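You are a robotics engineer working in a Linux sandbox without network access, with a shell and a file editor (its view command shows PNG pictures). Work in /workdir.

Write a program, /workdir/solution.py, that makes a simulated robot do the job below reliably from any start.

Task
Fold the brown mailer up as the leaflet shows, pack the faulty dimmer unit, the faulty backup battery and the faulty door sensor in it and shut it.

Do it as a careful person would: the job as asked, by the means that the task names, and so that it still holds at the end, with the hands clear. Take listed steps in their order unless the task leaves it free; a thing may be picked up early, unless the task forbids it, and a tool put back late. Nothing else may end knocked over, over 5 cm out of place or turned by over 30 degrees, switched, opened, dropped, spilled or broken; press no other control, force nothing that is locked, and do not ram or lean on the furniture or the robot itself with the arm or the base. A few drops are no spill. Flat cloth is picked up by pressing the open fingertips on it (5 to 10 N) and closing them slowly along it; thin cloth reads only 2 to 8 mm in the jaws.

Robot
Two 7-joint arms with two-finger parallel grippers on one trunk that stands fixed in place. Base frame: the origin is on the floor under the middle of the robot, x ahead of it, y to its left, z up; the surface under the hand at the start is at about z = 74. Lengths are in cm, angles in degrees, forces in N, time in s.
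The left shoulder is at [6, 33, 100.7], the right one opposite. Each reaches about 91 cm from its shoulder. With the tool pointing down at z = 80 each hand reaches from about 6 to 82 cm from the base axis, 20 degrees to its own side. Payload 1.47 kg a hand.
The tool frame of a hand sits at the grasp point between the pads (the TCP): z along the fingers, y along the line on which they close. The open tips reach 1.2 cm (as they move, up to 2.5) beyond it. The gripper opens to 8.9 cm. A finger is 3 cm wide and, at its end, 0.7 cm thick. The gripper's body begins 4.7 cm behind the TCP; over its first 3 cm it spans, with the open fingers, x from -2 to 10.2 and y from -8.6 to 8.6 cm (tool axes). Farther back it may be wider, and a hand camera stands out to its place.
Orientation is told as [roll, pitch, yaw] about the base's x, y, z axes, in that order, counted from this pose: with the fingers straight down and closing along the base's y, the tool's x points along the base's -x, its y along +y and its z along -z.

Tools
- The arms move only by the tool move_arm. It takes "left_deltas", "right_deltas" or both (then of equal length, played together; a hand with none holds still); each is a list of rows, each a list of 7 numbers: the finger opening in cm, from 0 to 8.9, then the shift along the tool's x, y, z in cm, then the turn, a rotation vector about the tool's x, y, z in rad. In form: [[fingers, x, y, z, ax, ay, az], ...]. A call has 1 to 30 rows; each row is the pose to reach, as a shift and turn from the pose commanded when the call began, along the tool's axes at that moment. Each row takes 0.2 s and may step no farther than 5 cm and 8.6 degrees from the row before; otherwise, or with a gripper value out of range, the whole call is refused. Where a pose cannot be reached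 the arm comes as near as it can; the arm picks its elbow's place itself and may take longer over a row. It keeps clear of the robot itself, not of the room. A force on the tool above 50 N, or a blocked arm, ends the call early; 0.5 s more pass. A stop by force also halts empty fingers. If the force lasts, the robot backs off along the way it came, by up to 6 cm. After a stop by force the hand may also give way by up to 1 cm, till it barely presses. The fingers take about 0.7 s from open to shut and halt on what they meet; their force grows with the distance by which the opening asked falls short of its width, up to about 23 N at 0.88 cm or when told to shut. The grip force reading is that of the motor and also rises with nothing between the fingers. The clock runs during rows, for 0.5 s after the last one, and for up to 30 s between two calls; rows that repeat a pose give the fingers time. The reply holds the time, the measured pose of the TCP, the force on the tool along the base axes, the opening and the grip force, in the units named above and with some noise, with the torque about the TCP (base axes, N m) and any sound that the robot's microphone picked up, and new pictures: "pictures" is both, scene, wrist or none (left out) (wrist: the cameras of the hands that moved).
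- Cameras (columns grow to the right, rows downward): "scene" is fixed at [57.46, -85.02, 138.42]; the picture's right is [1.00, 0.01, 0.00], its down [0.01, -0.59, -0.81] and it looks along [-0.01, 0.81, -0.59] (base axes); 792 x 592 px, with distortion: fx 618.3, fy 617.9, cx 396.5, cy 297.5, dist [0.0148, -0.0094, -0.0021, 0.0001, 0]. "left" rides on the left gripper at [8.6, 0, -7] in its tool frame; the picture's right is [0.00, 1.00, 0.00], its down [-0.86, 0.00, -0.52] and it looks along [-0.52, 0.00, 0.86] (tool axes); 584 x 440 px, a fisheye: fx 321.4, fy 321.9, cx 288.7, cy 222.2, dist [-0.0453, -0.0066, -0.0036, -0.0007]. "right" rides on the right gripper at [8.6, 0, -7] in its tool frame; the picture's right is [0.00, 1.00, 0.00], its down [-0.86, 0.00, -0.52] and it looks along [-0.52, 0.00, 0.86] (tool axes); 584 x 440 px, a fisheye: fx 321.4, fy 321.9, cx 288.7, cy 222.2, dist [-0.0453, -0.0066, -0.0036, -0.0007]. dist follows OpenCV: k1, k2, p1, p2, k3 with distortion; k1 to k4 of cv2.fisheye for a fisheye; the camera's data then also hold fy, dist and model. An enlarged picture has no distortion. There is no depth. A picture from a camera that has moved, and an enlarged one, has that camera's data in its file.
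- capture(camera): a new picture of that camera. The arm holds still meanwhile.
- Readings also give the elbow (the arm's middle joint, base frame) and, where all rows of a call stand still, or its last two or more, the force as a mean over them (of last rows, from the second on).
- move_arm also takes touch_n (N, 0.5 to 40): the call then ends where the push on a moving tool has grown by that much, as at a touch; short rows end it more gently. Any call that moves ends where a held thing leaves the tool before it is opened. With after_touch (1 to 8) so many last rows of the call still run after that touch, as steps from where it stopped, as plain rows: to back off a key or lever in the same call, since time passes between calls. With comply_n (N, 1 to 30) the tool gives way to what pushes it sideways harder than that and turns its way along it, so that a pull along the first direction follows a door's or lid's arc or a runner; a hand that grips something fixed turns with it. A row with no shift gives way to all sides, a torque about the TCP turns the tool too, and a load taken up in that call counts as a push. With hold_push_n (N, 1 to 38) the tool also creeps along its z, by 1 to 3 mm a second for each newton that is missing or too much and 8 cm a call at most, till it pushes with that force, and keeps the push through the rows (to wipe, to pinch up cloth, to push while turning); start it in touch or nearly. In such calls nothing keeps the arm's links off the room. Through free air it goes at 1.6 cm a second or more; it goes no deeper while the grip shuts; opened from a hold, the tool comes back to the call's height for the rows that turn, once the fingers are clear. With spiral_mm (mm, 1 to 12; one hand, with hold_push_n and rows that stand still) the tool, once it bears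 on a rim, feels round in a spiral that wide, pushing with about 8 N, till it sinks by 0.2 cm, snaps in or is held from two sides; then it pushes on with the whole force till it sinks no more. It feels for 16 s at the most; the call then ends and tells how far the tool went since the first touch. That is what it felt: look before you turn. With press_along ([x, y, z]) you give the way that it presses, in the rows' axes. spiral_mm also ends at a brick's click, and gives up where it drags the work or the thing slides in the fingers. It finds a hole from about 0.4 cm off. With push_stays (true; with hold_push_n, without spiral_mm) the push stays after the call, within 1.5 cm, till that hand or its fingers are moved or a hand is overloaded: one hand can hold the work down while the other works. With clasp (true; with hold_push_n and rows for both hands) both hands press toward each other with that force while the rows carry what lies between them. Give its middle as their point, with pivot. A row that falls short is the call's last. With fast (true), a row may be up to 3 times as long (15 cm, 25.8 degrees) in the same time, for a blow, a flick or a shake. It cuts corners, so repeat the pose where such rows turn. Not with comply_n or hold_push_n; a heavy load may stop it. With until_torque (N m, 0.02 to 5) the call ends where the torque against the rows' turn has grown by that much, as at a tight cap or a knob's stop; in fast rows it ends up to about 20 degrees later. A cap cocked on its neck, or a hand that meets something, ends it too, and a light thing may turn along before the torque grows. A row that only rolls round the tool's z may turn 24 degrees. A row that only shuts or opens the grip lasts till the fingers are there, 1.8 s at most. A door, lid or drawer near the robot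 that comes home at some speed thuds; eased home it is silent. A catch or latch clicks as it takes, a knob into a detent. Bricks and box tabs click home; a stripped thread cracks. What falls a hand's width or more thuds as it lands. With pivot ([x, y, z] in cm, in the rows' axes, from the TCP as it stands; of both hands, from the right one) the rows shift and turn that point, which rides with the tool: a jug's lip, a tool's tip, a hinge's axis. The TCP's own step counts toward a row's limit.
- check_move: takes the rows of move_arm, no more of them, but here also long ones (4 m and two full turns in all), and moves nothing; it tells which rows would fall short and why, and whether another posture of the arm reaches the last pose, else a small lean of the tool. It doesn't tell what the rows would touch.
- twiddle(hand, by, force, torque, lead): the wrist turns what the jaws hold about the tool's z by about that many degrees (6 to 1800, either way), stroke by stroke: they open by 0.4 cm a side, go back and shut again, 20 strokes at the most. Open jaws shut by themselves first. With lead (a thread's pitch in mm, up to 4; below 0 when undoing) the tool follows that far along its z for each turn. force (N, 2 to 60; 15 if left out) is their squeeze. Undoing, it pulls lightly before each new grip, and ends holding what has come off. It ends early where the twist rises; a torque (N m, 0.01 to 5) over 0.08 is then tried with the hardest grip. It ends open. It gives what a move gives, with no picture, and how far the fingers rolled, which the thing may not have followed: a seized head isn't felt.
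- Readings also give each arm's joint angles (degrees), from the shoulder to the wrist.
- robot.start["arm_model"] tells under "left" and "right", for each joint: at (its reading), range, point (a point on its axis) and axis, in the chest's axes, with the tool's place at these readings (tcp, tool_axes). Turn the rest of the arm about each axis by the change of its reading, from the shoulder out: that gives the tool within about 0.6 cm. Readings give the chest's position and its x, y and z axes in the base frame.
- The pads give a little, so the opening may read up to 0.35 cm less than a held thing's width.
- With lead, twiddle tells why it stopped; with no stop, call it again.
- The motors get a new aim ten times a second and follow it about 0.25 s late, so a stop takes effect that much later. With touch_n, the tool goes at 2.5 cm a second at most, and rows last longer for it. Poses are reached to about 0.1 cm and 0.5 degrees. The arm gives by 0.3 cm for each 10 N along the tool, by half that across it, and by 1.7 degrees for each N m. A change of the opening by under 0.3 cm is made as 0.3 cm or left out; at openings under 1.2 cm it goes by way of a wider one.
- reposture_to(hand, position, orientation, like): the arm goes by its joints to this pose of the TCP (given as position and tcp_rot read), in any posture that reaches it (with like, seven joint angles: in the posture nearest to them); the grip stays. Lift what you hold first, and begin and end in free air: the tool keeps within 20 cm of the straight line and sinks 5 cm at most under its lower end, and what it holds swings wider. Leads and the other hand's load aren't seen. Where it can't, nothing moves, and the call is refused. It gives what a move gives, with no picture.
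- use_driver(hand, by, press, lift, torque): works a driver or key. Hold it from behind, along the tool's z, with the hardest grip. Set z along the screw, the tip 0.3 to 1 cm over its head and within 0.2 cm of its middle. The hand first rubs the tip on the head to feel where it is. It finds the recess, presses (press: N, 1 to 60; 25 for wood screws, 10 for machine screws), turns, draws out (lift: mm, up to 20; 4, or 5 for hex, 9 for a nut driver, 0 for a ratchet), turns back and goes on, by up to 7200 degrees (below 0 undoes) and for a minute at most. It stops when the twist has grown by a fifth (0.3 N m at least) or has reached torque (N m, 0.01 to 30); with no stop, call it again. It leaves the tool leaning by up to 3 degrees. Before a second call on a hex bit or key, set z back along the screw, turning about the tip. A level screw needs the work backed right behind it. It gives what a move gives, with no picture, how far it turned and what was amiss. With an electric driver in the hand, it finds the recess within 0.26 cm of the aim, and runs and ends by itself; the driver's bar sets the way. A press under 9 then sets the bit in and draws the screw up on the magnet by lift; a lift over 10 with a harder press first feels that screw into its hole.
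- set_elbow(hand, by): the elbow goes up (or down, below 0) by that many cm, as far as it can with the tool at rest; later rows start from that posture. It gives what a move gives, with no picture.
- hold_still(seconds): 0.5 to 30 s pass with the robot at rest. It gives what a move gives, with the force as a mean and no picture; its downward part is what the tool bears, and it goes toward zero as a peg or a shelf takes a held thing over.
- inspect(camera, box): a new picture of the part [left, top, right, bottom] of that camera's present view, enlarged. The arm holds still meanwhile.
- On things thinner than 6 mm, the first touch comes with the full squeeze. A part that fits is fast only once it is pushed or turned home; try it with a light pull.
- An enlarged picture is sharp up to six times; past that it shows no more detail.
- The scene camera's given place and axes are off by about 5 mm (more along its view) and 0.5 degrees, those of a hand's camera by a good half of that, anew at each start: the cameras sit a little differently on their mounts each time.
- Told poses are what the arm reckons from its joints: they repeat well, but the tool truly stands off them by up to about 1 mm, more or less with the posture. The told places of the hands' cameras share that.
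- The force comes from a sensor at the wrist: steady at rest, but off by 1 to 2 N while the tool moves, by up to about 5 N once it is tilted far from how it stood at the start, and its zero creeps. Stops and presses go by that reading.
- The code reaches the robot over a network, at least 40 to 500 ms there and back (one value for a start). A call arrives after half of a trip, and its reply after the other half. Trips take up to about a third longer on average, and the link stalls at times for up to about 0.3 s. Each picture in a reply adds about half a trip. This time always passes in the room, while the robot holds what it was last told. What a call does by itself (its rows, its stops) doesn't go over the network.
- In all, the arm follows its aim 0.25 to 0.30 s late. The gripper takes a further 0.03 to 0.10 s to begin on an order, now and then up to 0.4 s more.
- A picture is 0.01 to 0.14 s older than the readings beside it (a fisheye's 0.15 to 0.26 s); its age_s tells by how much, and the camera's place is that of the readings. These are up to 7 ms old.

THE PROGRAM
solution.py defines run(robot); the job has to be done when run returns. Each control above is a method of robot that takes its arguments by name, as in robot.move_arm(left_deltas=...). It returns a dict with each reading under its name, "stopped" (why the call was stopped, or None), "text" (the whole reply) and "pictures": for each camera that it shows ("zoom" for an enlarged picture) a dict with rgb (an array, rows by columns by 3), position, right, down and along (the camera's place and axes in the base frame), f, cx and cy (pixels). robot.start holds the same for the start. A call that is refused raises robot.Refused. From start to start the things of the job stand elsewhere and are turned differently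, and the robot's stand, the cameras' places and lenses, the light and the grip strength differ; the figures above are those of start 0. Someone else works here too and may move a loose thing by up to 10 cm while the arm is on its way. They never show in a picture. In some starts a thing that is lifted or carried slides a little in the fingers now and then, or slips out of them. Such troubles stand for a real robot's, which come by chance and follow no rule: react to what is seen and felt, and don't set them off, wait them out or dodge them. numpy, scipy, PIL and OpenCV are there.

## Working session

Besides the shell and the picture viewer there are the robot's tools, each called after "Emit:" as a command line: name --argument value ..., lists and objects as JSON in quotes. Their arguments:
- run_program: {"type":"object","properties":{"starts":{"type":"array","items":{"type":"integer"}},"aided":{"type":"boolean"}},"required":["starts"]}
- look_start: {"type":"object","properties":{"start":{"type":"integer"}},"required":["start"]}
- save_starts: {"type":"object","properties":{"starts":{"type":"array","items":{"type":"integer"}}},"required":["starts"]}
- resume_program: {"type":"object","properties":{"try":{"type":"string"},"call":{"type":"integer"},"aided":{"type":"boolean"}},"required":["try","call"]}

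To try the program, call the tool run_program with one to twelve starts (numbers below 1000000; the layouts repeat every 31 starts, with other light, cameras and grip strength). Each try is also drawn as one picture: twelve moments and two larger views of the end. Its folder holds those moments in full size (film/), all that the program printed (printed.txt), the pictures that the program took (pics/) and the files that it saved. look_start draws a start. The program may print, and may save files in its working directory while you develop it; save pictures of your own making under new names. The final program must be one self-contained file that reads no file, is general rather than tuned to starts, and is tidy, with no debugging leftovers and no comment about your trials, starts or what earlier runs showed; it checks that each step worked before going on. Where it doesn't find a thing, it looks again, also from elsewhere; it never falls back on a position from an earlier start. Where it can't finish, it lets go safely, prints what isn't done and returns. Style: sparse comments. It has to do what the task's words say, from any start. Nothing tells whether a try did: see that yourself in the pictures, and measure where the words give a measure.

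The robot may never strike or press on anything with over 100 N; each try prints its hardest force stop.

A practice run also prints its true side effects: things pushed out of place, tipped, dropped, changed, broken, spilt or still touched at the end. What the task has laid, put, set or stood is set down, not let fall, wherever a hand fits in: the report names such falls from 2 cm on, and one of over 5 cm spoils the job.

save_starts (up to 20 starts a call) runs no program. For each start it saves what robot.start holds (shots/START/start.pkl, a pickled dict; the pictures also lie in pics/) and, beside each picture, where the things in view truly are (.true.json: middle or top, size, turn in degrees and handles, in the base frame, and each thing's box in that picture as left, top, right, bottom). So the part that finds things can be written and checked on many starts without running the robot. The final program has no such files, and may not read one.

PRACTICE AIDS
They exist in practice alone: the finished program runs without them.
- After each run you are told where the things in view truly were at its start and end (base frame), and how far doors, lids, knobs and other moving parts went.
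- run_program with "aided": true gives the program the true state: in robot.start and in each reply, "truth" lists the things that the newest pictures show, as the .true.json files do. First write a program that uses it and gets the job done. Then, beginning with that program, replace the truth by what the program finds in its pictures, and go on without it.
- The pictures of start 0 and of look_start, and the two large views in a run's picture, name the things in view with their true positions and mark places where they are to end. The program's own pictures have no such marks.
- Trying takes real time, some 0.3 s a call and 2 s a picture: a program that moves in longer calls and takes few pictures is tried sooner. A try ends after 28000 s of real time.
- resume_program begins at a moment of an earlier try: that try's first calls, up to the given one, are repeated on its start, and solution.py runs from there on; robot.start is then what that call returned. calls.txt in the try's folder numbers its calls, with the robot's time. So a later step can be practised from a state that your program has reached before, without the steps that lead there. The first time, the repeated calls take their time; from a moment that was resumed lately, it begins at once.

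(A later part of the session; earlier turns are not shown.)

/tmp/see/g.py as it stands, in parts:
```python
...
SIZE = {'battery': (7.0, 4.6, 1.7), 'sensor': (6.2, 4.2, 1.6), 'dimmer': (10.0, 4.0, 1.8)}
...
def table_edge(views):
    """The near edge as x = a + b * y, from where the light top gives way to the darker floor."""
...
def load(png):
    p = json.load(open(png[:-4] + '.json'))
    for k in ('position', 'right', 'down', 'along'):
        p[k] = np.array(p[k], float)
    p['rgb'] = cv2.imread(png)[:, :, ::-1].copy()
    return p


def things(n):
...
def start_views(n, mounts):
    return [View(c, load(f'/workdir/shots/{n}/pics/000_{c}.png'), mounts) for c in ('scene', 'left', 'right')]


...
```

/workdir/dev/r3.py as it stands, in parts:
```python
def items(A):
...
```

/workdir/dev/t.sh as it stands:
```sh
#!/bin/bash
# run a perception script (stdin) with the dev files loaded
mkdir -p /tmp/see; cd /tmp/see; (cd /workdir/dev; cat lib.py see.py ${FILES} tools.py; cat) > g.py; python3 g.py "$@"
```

View /workdir/start0/pics/000_scene.png

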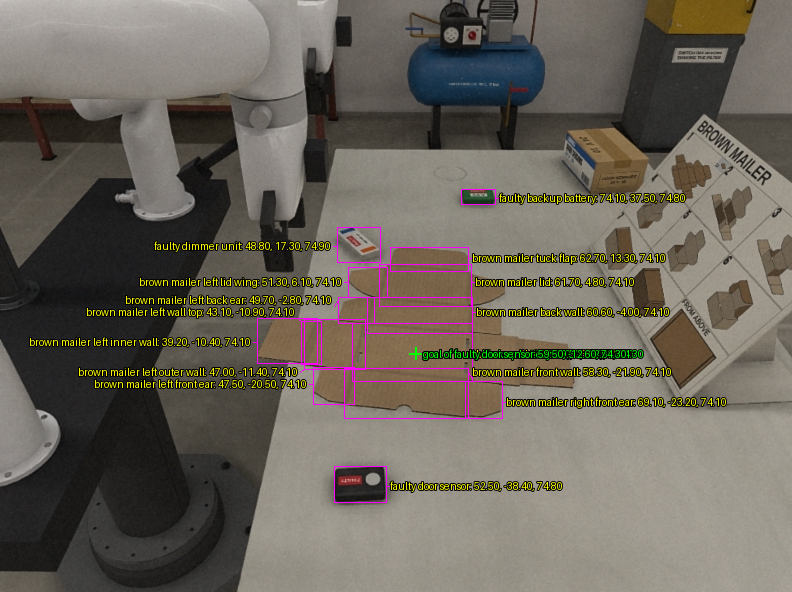

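```bash
cd /workdir; dev/t.sh <<'E'
for n in range(31):
    T=things(n)
    s=pickle.load(open(f'shots/{n}/start.pkl'.replace('shots','/workdir/shots'),'rb'))
    b=T['brown mailer']
    line=f"{n:2d} edge {table_edge(start_views(n,{}))[0]:.0f} box {b['centre'][0]:.0f},{b['centre'][1]:.0f},{b['yaw']:.0f}"
    for k in SIZE:
        t=[v for kk,v in T.items() if k in kk and 'centre' in v]
        line+=f" | {k[0]} "+(f"{t[0]['centre'][0]:.0f},{t[0]['centre'][1]:.0f},{t[0]['yaw']:.0f}" if t else '?')
    for kk,v in T.items():
        if 'centre' in v and not any(k in kk for k in list(SIZE)+['mailer']):
            line+=f" | {kk[:7]} {v['centre'][0]:.0f},{v['centre'][1]:.0f}"
    print(line, '| cam', np.round(s['pictures']['scene']['position']))
print([ (k,v.get('size')) for k,v in T.items() if 'size' in v])
E
```

```text
 0 edge 40 box 59,-13,-7 | b 74,38,1 | s 52,-38,-176 | d 49,17,123 | cam [ 57. -85. 138.]
 1 edge 40 box 59,-0,-141 | b 60,24,72 | s 69,-38,-47 | d 49,17,-37 | cam [  4. -91. 168.]
 2 edge 40 box 53,8,-107 | b 79,36,-28 | s 70,-28,173 | d 82,17,-6 | cam [  9. 123. 190.]
 3 edge 40 box 61,-8,48 | b 74,33,8 | s 56,-32,12 | d 60,41,-84 | cam [ 43. -66. 149.]
 4 edge 40 box 65,-5,71 | b 56,34,-20 | s 53,-39,-21 | d 55,15,-61 | cam [ 53. -81. 145.]
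 5 edge 40 box 54,-3,-106 | b 72,28,-56 | s 60,-35,-165 | d 72,17,134 | cam [ 18.  91. 215.]
 6 edge 40 box 58,-11,-113 | b 68,19,98 | s 54,-43,46 | d 57,30,152 | cam [ 16.  93. 165.]
 7 edge 50 box 70,0,61 | b 71,26,-73 | s 60,-30,107 | d 63,37,4 | cam [ 28.  77. 168.]
 8 edge 40 box 49,-10,-100 | b 71,14,-121 | s 48,-40,31 | d 51,23,93 | cam [ 40. -83. 144.]
 9 edge 40 box 51,-12,-104 | b 74,11,122 | s 78,-36,148 | d 56,25,119 | cam [ 36.  70. 138.]
10 edge 40 box 51,2,-71 | b 70,39,-57 | s 58,-39,136 | d 69,24,-41 | cam [ 55. -67. 158.]
11 edge 40 box 58,-5,-116 | b 66,31,-149 | s 72,-36,-78 | d 54,38,-101 | cam [ 46.  72. 152.]
12 edge 45 box 59,6,-55 | b 68,33,-109 | s 60,-19,65 | d 57,34,-62 | cam [ 53. -68. 134.]
13 edge 45 box 52,4,-90 | b 68,33,136 | s 63,-24,-87 | d 60,33,-98 | cam [ 45.  73. 144.]
14 edge 40 box 64,7,108 | b 84,44,71 | s 51,-21,-146 | d 54,55,46 | cam [  5. 108. 169.]
15 edge 40 box 58,-4,-164 | b 50,23,-178 | s 53,-40,-103 | d 68,26,-167 | cam [ 49.  61. 149.]
16 edge 40 box 62,4,177 | b 60,29,-73 | s 48,-25,70 | d 48,37,123 | cam [ 40.  85. 140.]
17 edge 40 box 62,3,83 | b 52,31,93 | s 49,-18,-108 | d 58,49,-16 | cam [ 29. -60. 196.]
18 edge 45 box 59,-5,-141 | b 62,22,78 | s 54,-33,-61 | d 60,34,-149 | cam [ 38.  76. 140.]
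19 edge 40 box 57,0,61 | b 65,37,75 | s 64,-39,84 | d 74,26,-15 | cam [ 32. -73. 136.]
20 edge 40 box 59,-12,-67 | b 51,22,-43 | s 56,-36,32 | d 66,32,7 | cam [ 37.  47. 162.]
21 edge 40 box 69,-3,64 | b 56,23,-73 | s 56,-35,-118 | d 66,20,-74 | cam [ 16. -67. 141.]
22 edge 40 box 58,-8,-110 | b 54,32,-120 | s 66,-37,-38 | d 50,18,-164 | cam [ 53. -68. 152.]
23 edge 40 box 59,3,-48 | b 75,34,-32 | s 47,-30,25 | d 62,33,-171 | cam [ 33. -61. 152.]
24 edge 40 box 57,-17,-42 | b 60,19,-93 | s 49,-37,144 | d 60,37,94 | cam [ 38. -78. 144.]
25 edge 40 box 61,-3,178 | b 65,29,91 | s 47,-32,-46 | d 77,26,177 | cam [ 31.  81. 162.]
26 edge 40 box 58,-7,-78 | b 54,24,111 | s 52,-28,75 | d 53,36,-164 | cam [ 22.  72. 140.]
27 edge 40 box 56,-15,-75 | b 69,10,61 | s 70,-42,-93 | d 69,26,-40 | cam [  2. 121. 173.]
28 edge 40 box 52,-14,-82 | b 76,12,-107 | s 65,-43,100 | d 53,17,66 | cam [ 51.  59. 146.]
29 edge 40 box 57,5,-113 | b 57,41,173 | s 58,-38,-112 | d 46,25,-179 | cam [ 35.  83. 185.]
30 edge 40 box 56,-6,-82 | b 74,20,109 | s 46,-28,-176 | d 62,31,-106 | cam [ 55. -85. 190.]
[('brown mailer', [17.6, 10.8, 0.3]), ('faulty dimmer unit', [10.0, 4.0, 1.8]), ('brown mailer inside', [13.2, 8.1]), ('faulty backup battery', [7.0, 4.6, 1.7]), ('faulty door sensor', [6.2, 4.2, 1.6])]
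```

```bash
cd /workdir; ls runs/041_start261 runs/041_start261/pics | head -40; head -5 runs/041_start261/calls.txt | cut -c1-200; df -h . | tail -1; nproc; grep -l zoom -r runs/00[1-4]*/calls.txt; ls runs/001*/pics | head -20; ls v | head -30
```

```text
runs/041_start261:
calls.txt
film
film.png
log.txt
pics
printed.txt
solution.py

runs/041_start261/pics:
232_zoom.json
232_zoom.png
233_scene.json
233_scene.png
236_right.json
236_right.png
242_right.json
242_right.png
244_right.json
244_right.png
246_right.json
246_right.png
248_right.json
248_right.png
250_right.json
250_right.png
253_right.json
253_right.png
256_right.json
256_right.png
1 0.1 s capture
2 1.6 s move_arm
3 6.8 s reposture_to
4 9.5 s move_arm
5 11.2 s move_arm
/dev/vda        252G  2.4G   79G   3% /
2
a.png
leaf.png
m.png
m0.png
m1.png
m2.png
o.pngls: cannot access 'runs/001*/pics': No such file or directory
```

View /workdir/v/leaf.png

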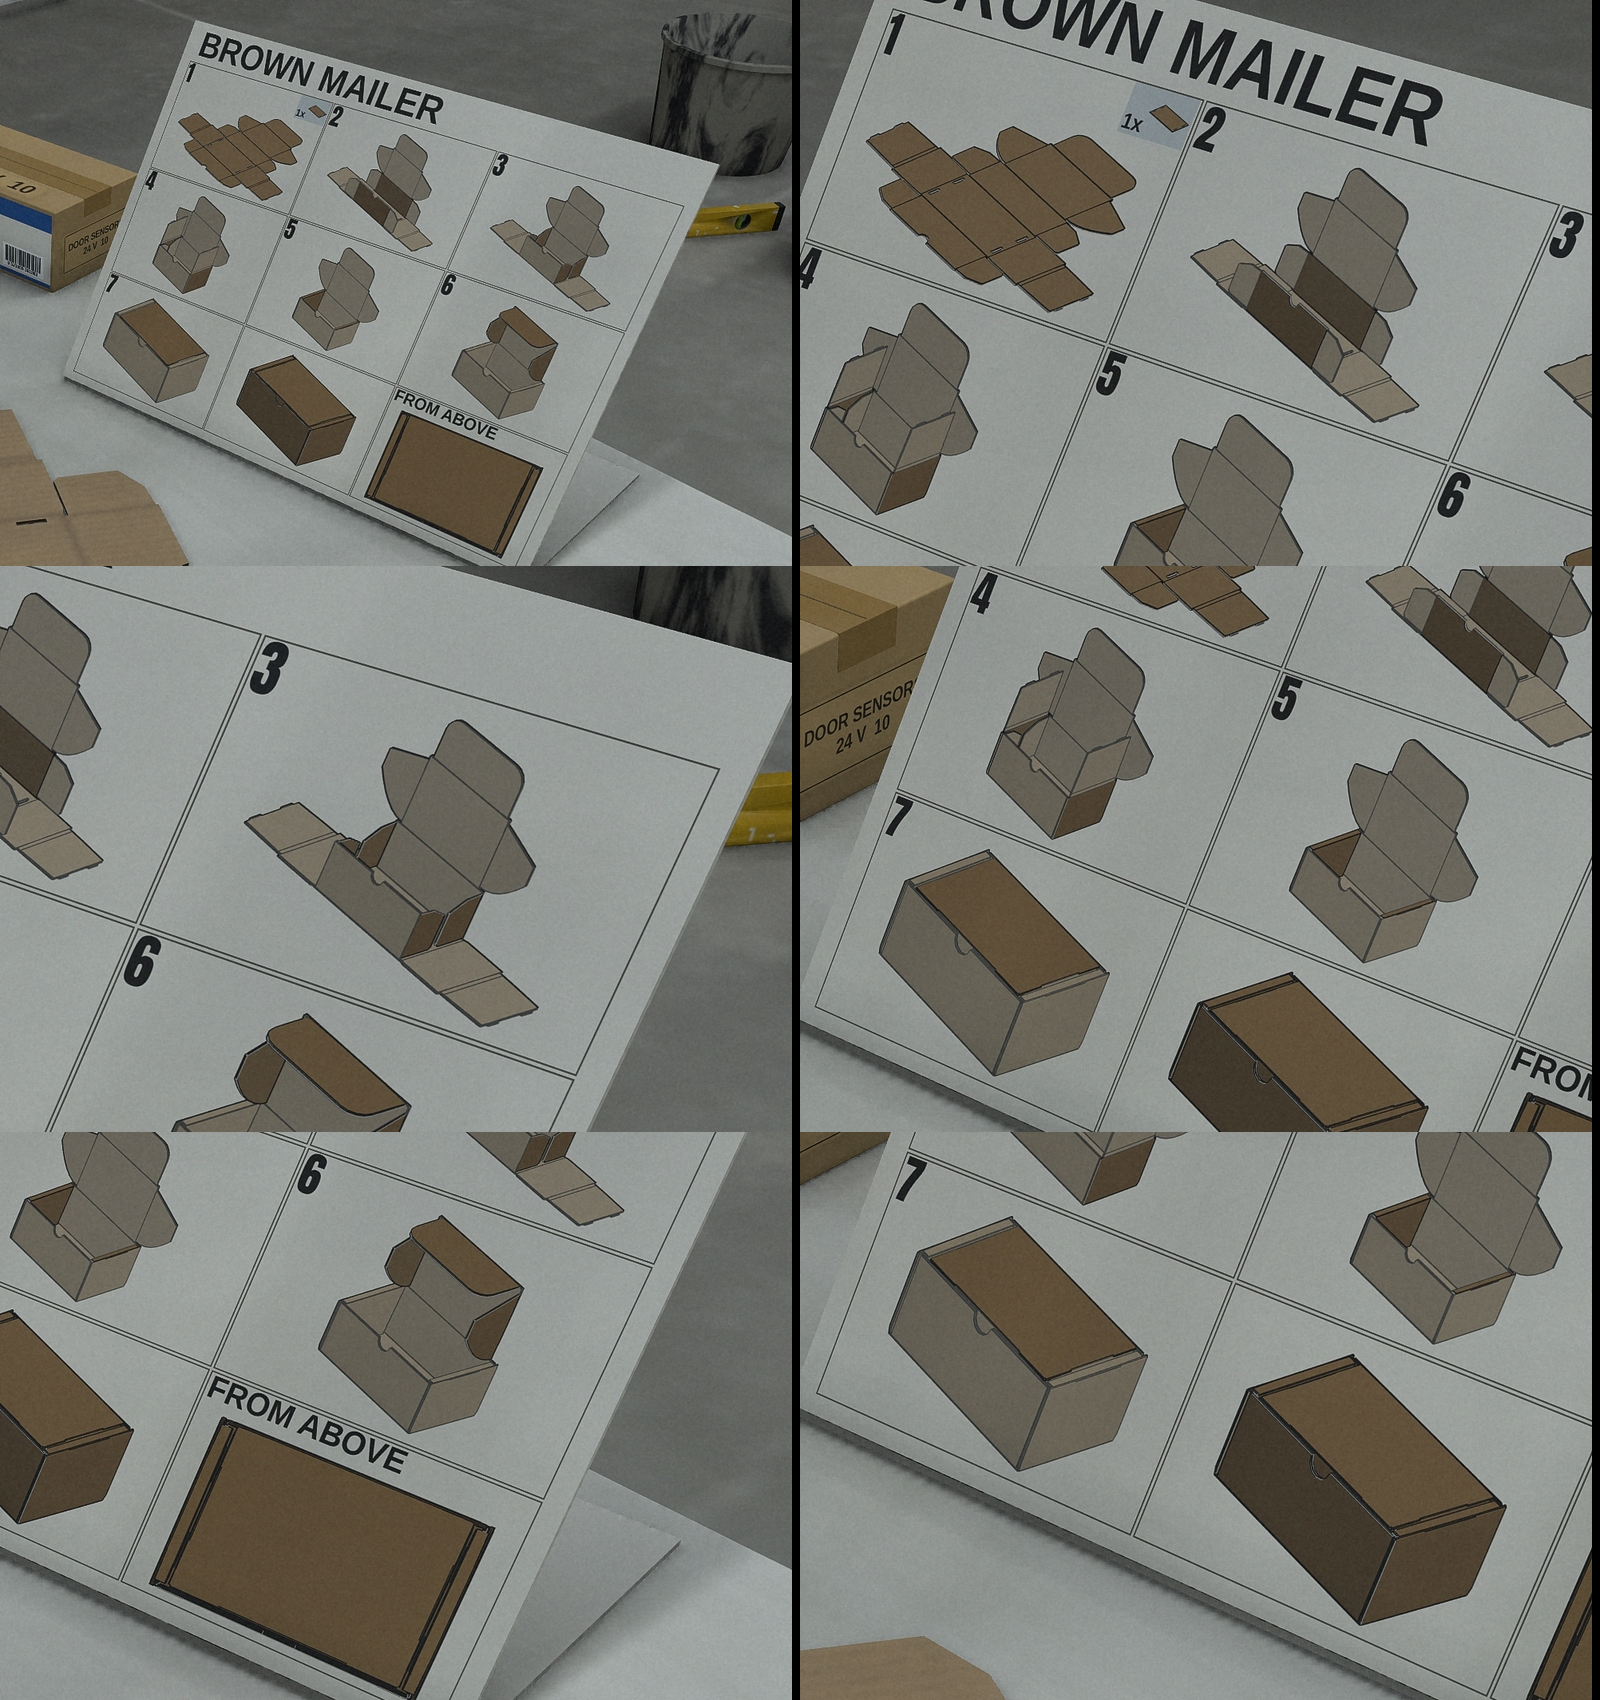

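```bash
cd /workdir; ls runs; cat runs/035_start261/log.txt | cut -c1-170; ls runs/035_start261/pics/*.png | xargs -n1 basename | tr '\n' ' '; grep -n capture runs/035_start261/calls.txt | head -8
```

```text
003_start21
004_start13
005_start13
006_start13
007_start13
008_start13
009_start13
011_start261
012_start261
013_start261
014_start261
015_start261
016_start261
017_start261
018_start261
019_start261
020_start261
021_start261
022_start261
023_start261
024_start261
025_start261
026_start261
027_start261
028_start261
029_start261
030_start261
031_start261
032_start261
033_start261
034_start261
035_start261
036_start261
037_start261
038_start261
039_start261
040_start261
041_start261
   T  box [52.3, 3.9, 74.1] -90 (Bw?) 
   T seesaw box [51.0, 3.9, 77.6] -90 tilt 29 Fw=-4
   T under box [51.6, 3.9, 76.4] -91 tilt 15 Fw=-1 LFe=2 RlidW=2
[18] held t=30.8 | L e0.8 1d F1,3,15 w8.93
   T held box [51.9, 3.8, 74.1] -90 Bw=30 Fw=1 RlidW=11 lid=4
   T back box [51.6, 4.1, 74.1] -91 Bw=42 RlidW=2 lid=1
   T off box [51.4, 4.3, 74.2] -91 Bw=41
[30] flap held t=53.0 | L e1.4 1d F-9,0,29 w8.96
   T flap held box [51.2, 4.6, 74.2] -92 Bw=40
[32] fold t=58.6 | L e1.4 1d F-6,-0,27 w8.99 | R e1.7 1d F3,-0,21 w0.00
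   T fold box [51.2, 4.6, 74.1] -92 Bw=142 LBe=-10 Liw=1 Lwt=-1 RBe=-10
[37] fold t=71.0 | R e1.5 1d F2,1,19 w0.00
   T fold box [51.2, 4.6, 74.1] -92 Bw=162 LBe=-75 RBe=-75
   T rest box [51.2, 4.6, 74.1] -92 (Bw?) LBe=-41 RBe=-41
   T in box [51.5, 5.4, 74.1] -89 (Bw?) 
[50] base held t=93.8 | R e1.0 0d F-8,-4,20 w0.00
   T held box [51.6, 5.4, 74.1] -89 Bw=96
[55] swept t=106.0 | L F-3,-1,0 w3.97 | R e1.2 1d F2,1,15 w0.00
   T swept box [52.3, 5.5, 74.1] -92 Fw=80
[57] pinched t=108.0 | L w0.43 | R e1.2 1d F2,1,15 w0.00
   T pinched box [51.6, 5.5, 74.1] -91 Bw=93 Fw=87
[59] free t=109.7 | L w0.29
   T free box [51.5, 5.8, 74.2] -89 Bw=91 Fw=90
[65] ear t=125.1 | R w0.00
   T ear box [51.5, 5.8, 74.2] -89 Bw=82 RBe=150
   T ear rest box [51.4, 5.8, 74.2] -89 RBe=86
[70] ear t=136.2 | R w0.00
   T ear box [51.4, 5.7, 74.2] -90 RFe=153
   T ear rest box [51.4, 5.8, 74.2] -89 RFe=88
[77] both on wall t=148.4 | L w0.32 | R w0.32
[83] ear t=166.9 | L w0.00
   T ear box [51.7, 5.8, 74.2] -89 tilt 1 Bw=84 LBe=156
   T ear rest box [51.6, 5.8, 74.2] -89 tilt 1 (Bw?) LBe=89
[88] ear t=177.8 | L w0.00
   T ear box [51.5, 5.8, 74.2] -89 tilt 1 LFe=162
   T ear rest box [51.6, 5.8, 74.2] -89 tilt 1 LFe=93
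   T before box [51.6, 5.8, 74.2] -89 tilt 1 
[98] nudge t=192.0 | L w0.00
   T nudge box [51.6, 5.8, 74.2] -89 tilt 1 Bw=88
   T after box [51.6, 5.8, 74.2] -89 tilt 1 
   T ears box [51.6, 5.8, 74.2] -89 tilt 1 Bw=88 Fw=89 LFe=93 RBe=86 RFe=88
   T up box [51.5, 5.9, 74.2] -89 Liw=5 Low=89 Lwt=5
   T 160 box [51.6, 5.9, 74.2] -89 LFe=90 Liw=53 Lwt=98
     # 118 move_arm heard: click, click
[118] inward t=224.2 | L e0.6 2d F-2,12,10 w1.19 | R e0.4 0d F0,-7,0 w0.29
   T inward box [51.7, 5.4, 74.1] -89 Liw=101 Low=90 Lwt=80
   T right off box [51.7, 5.2, 74.2] -89 
   T up box [51.7, 5.1, 74.2] -89 tilt 1 (Bw?) RFe=89 Riw=5 Row=87 Rwt=6
   T 160 box [51.7, 5.1, 74.1] -89 (Bw?) RBe=89 Riw=57 Row=89 Rwt=98
     # 138 move_arm heard: click, click
[138] inward t=257.0 | L e0.5 0d F-1,4,8 w0.93 | R e0.5 1d F-2,-10,10 w1.25
   T inward box [51.7, 5.3, 74.1] -89 Riw=100 Row=90 Rwt=80
   T right off box [51.7, 5.2, 74.1] -89 (Bw?) Riw=99
FOLDED 143
   T end box [51.7, 5.2, 74.1] -89 (Bw?) LFe=90 Liw=100 Low=90 Lwt=80 RBe=90 RFe=90 Riw=99 Row=90 Rwt=80
   T  box [51.7, 5.2, 74.1] -89 (Bw?) 
   T items box [51.7, 5.2, 74.1] -89 Bw=89
{'dimmer': (60.6, 32.6, -89.0), 'battery': (68.5, 33.3, 136.0), 'sensor': (63.1, -23.9, -87.0)}
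[154] taken t=283.2 | L e0.9 1d F-0,2,11 w4.84
[155] over t=289.4 | L e1.2 1d F-2,2,16 w4.76
[156] set t=290.6 | L F-1,1,6 w4.73 STOP  row 3 (le
     # 157 move_arm heard: thud
   T  box [46.1, 18.9, 8.3] -106 tilt 67 (Bw?) 
[163] taken t=304.6 | R w4.21
     # 164 move_arm right hand out of reach, approached as far as the arm can: row 16 (row 16: the arm would meet the other arm; s
[164] over t=308.4 | R e6.9 0d w4.21
[165] set t=310.1 | R e6.9 0d w4.21
     # 166 move_arm right hand out of reach, approached as far as the arm can: row 5 (row 5: the arm would meet the other arm; sho
     # 166 move_arm heard: thud
   T  box [46.4, 20.2, 8.2] -109 tilt 67 (Bw?) 
[172] taken t=323.8 | L w0.00
     # 173 move_arm left hand out of reach, approached as far as the arm can: row 15 (row 15: the arm would meet the other arm; sh
[173] over t=327.4 | L e7.8 3d F7,19,-2 w0.00
[174] set t=328.7 | L F5,5,-5 w0.00 STOP  row 4 (le
     # 175 move_arm left hand out of reach, approached as far as the arm can: row 5 (row 5: the arm would meet the other arm; shor
   T  box [46.4, 20.2, 8.2] -109 tilt 67 (Bw?) 
PACKED 177
     # 178 move_arm left hand out of reach, approached as far as the arm can: row 1 (row 1: the arm would meet the other arm; shor
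000_left.png 000_right.png 000_scene.png 001_scene.png 013_scene.png 016_scene.png 023_scene.png 025_scene.png 027_scene.png 037_scene.png 040_scene.png 046_scene.png 050_left.png 055_scene.png 062_scene.png 068_scene.png 070_scene.png 072_scene.png 080_scene.png 082_scene.png 086_scene.png 088_scene.png 102_scene.png 104_scene.png 107_scene.png 109_scene.png 114_scene.png 117_left.png 119_left.png 120_scene.png 128_right.png 133_right.png 139_scene.png 142_scene.png 150_left.png 154_left.png 161_scene.png 164_scene.png 166_scene.png 167_scene.png 171_scene.png 181_scene.png 191_scene.png 201_scene.png 202_zoom.png 1:1 0.1 s capture
10:10 20.4 s capture
13:13 24.3 s capture
19:19 30.8 s capture
21:21 35.9 s capture
23:23 39.4 s capture
31:31 53.1 s capture
33:33 58.7 s capture
```

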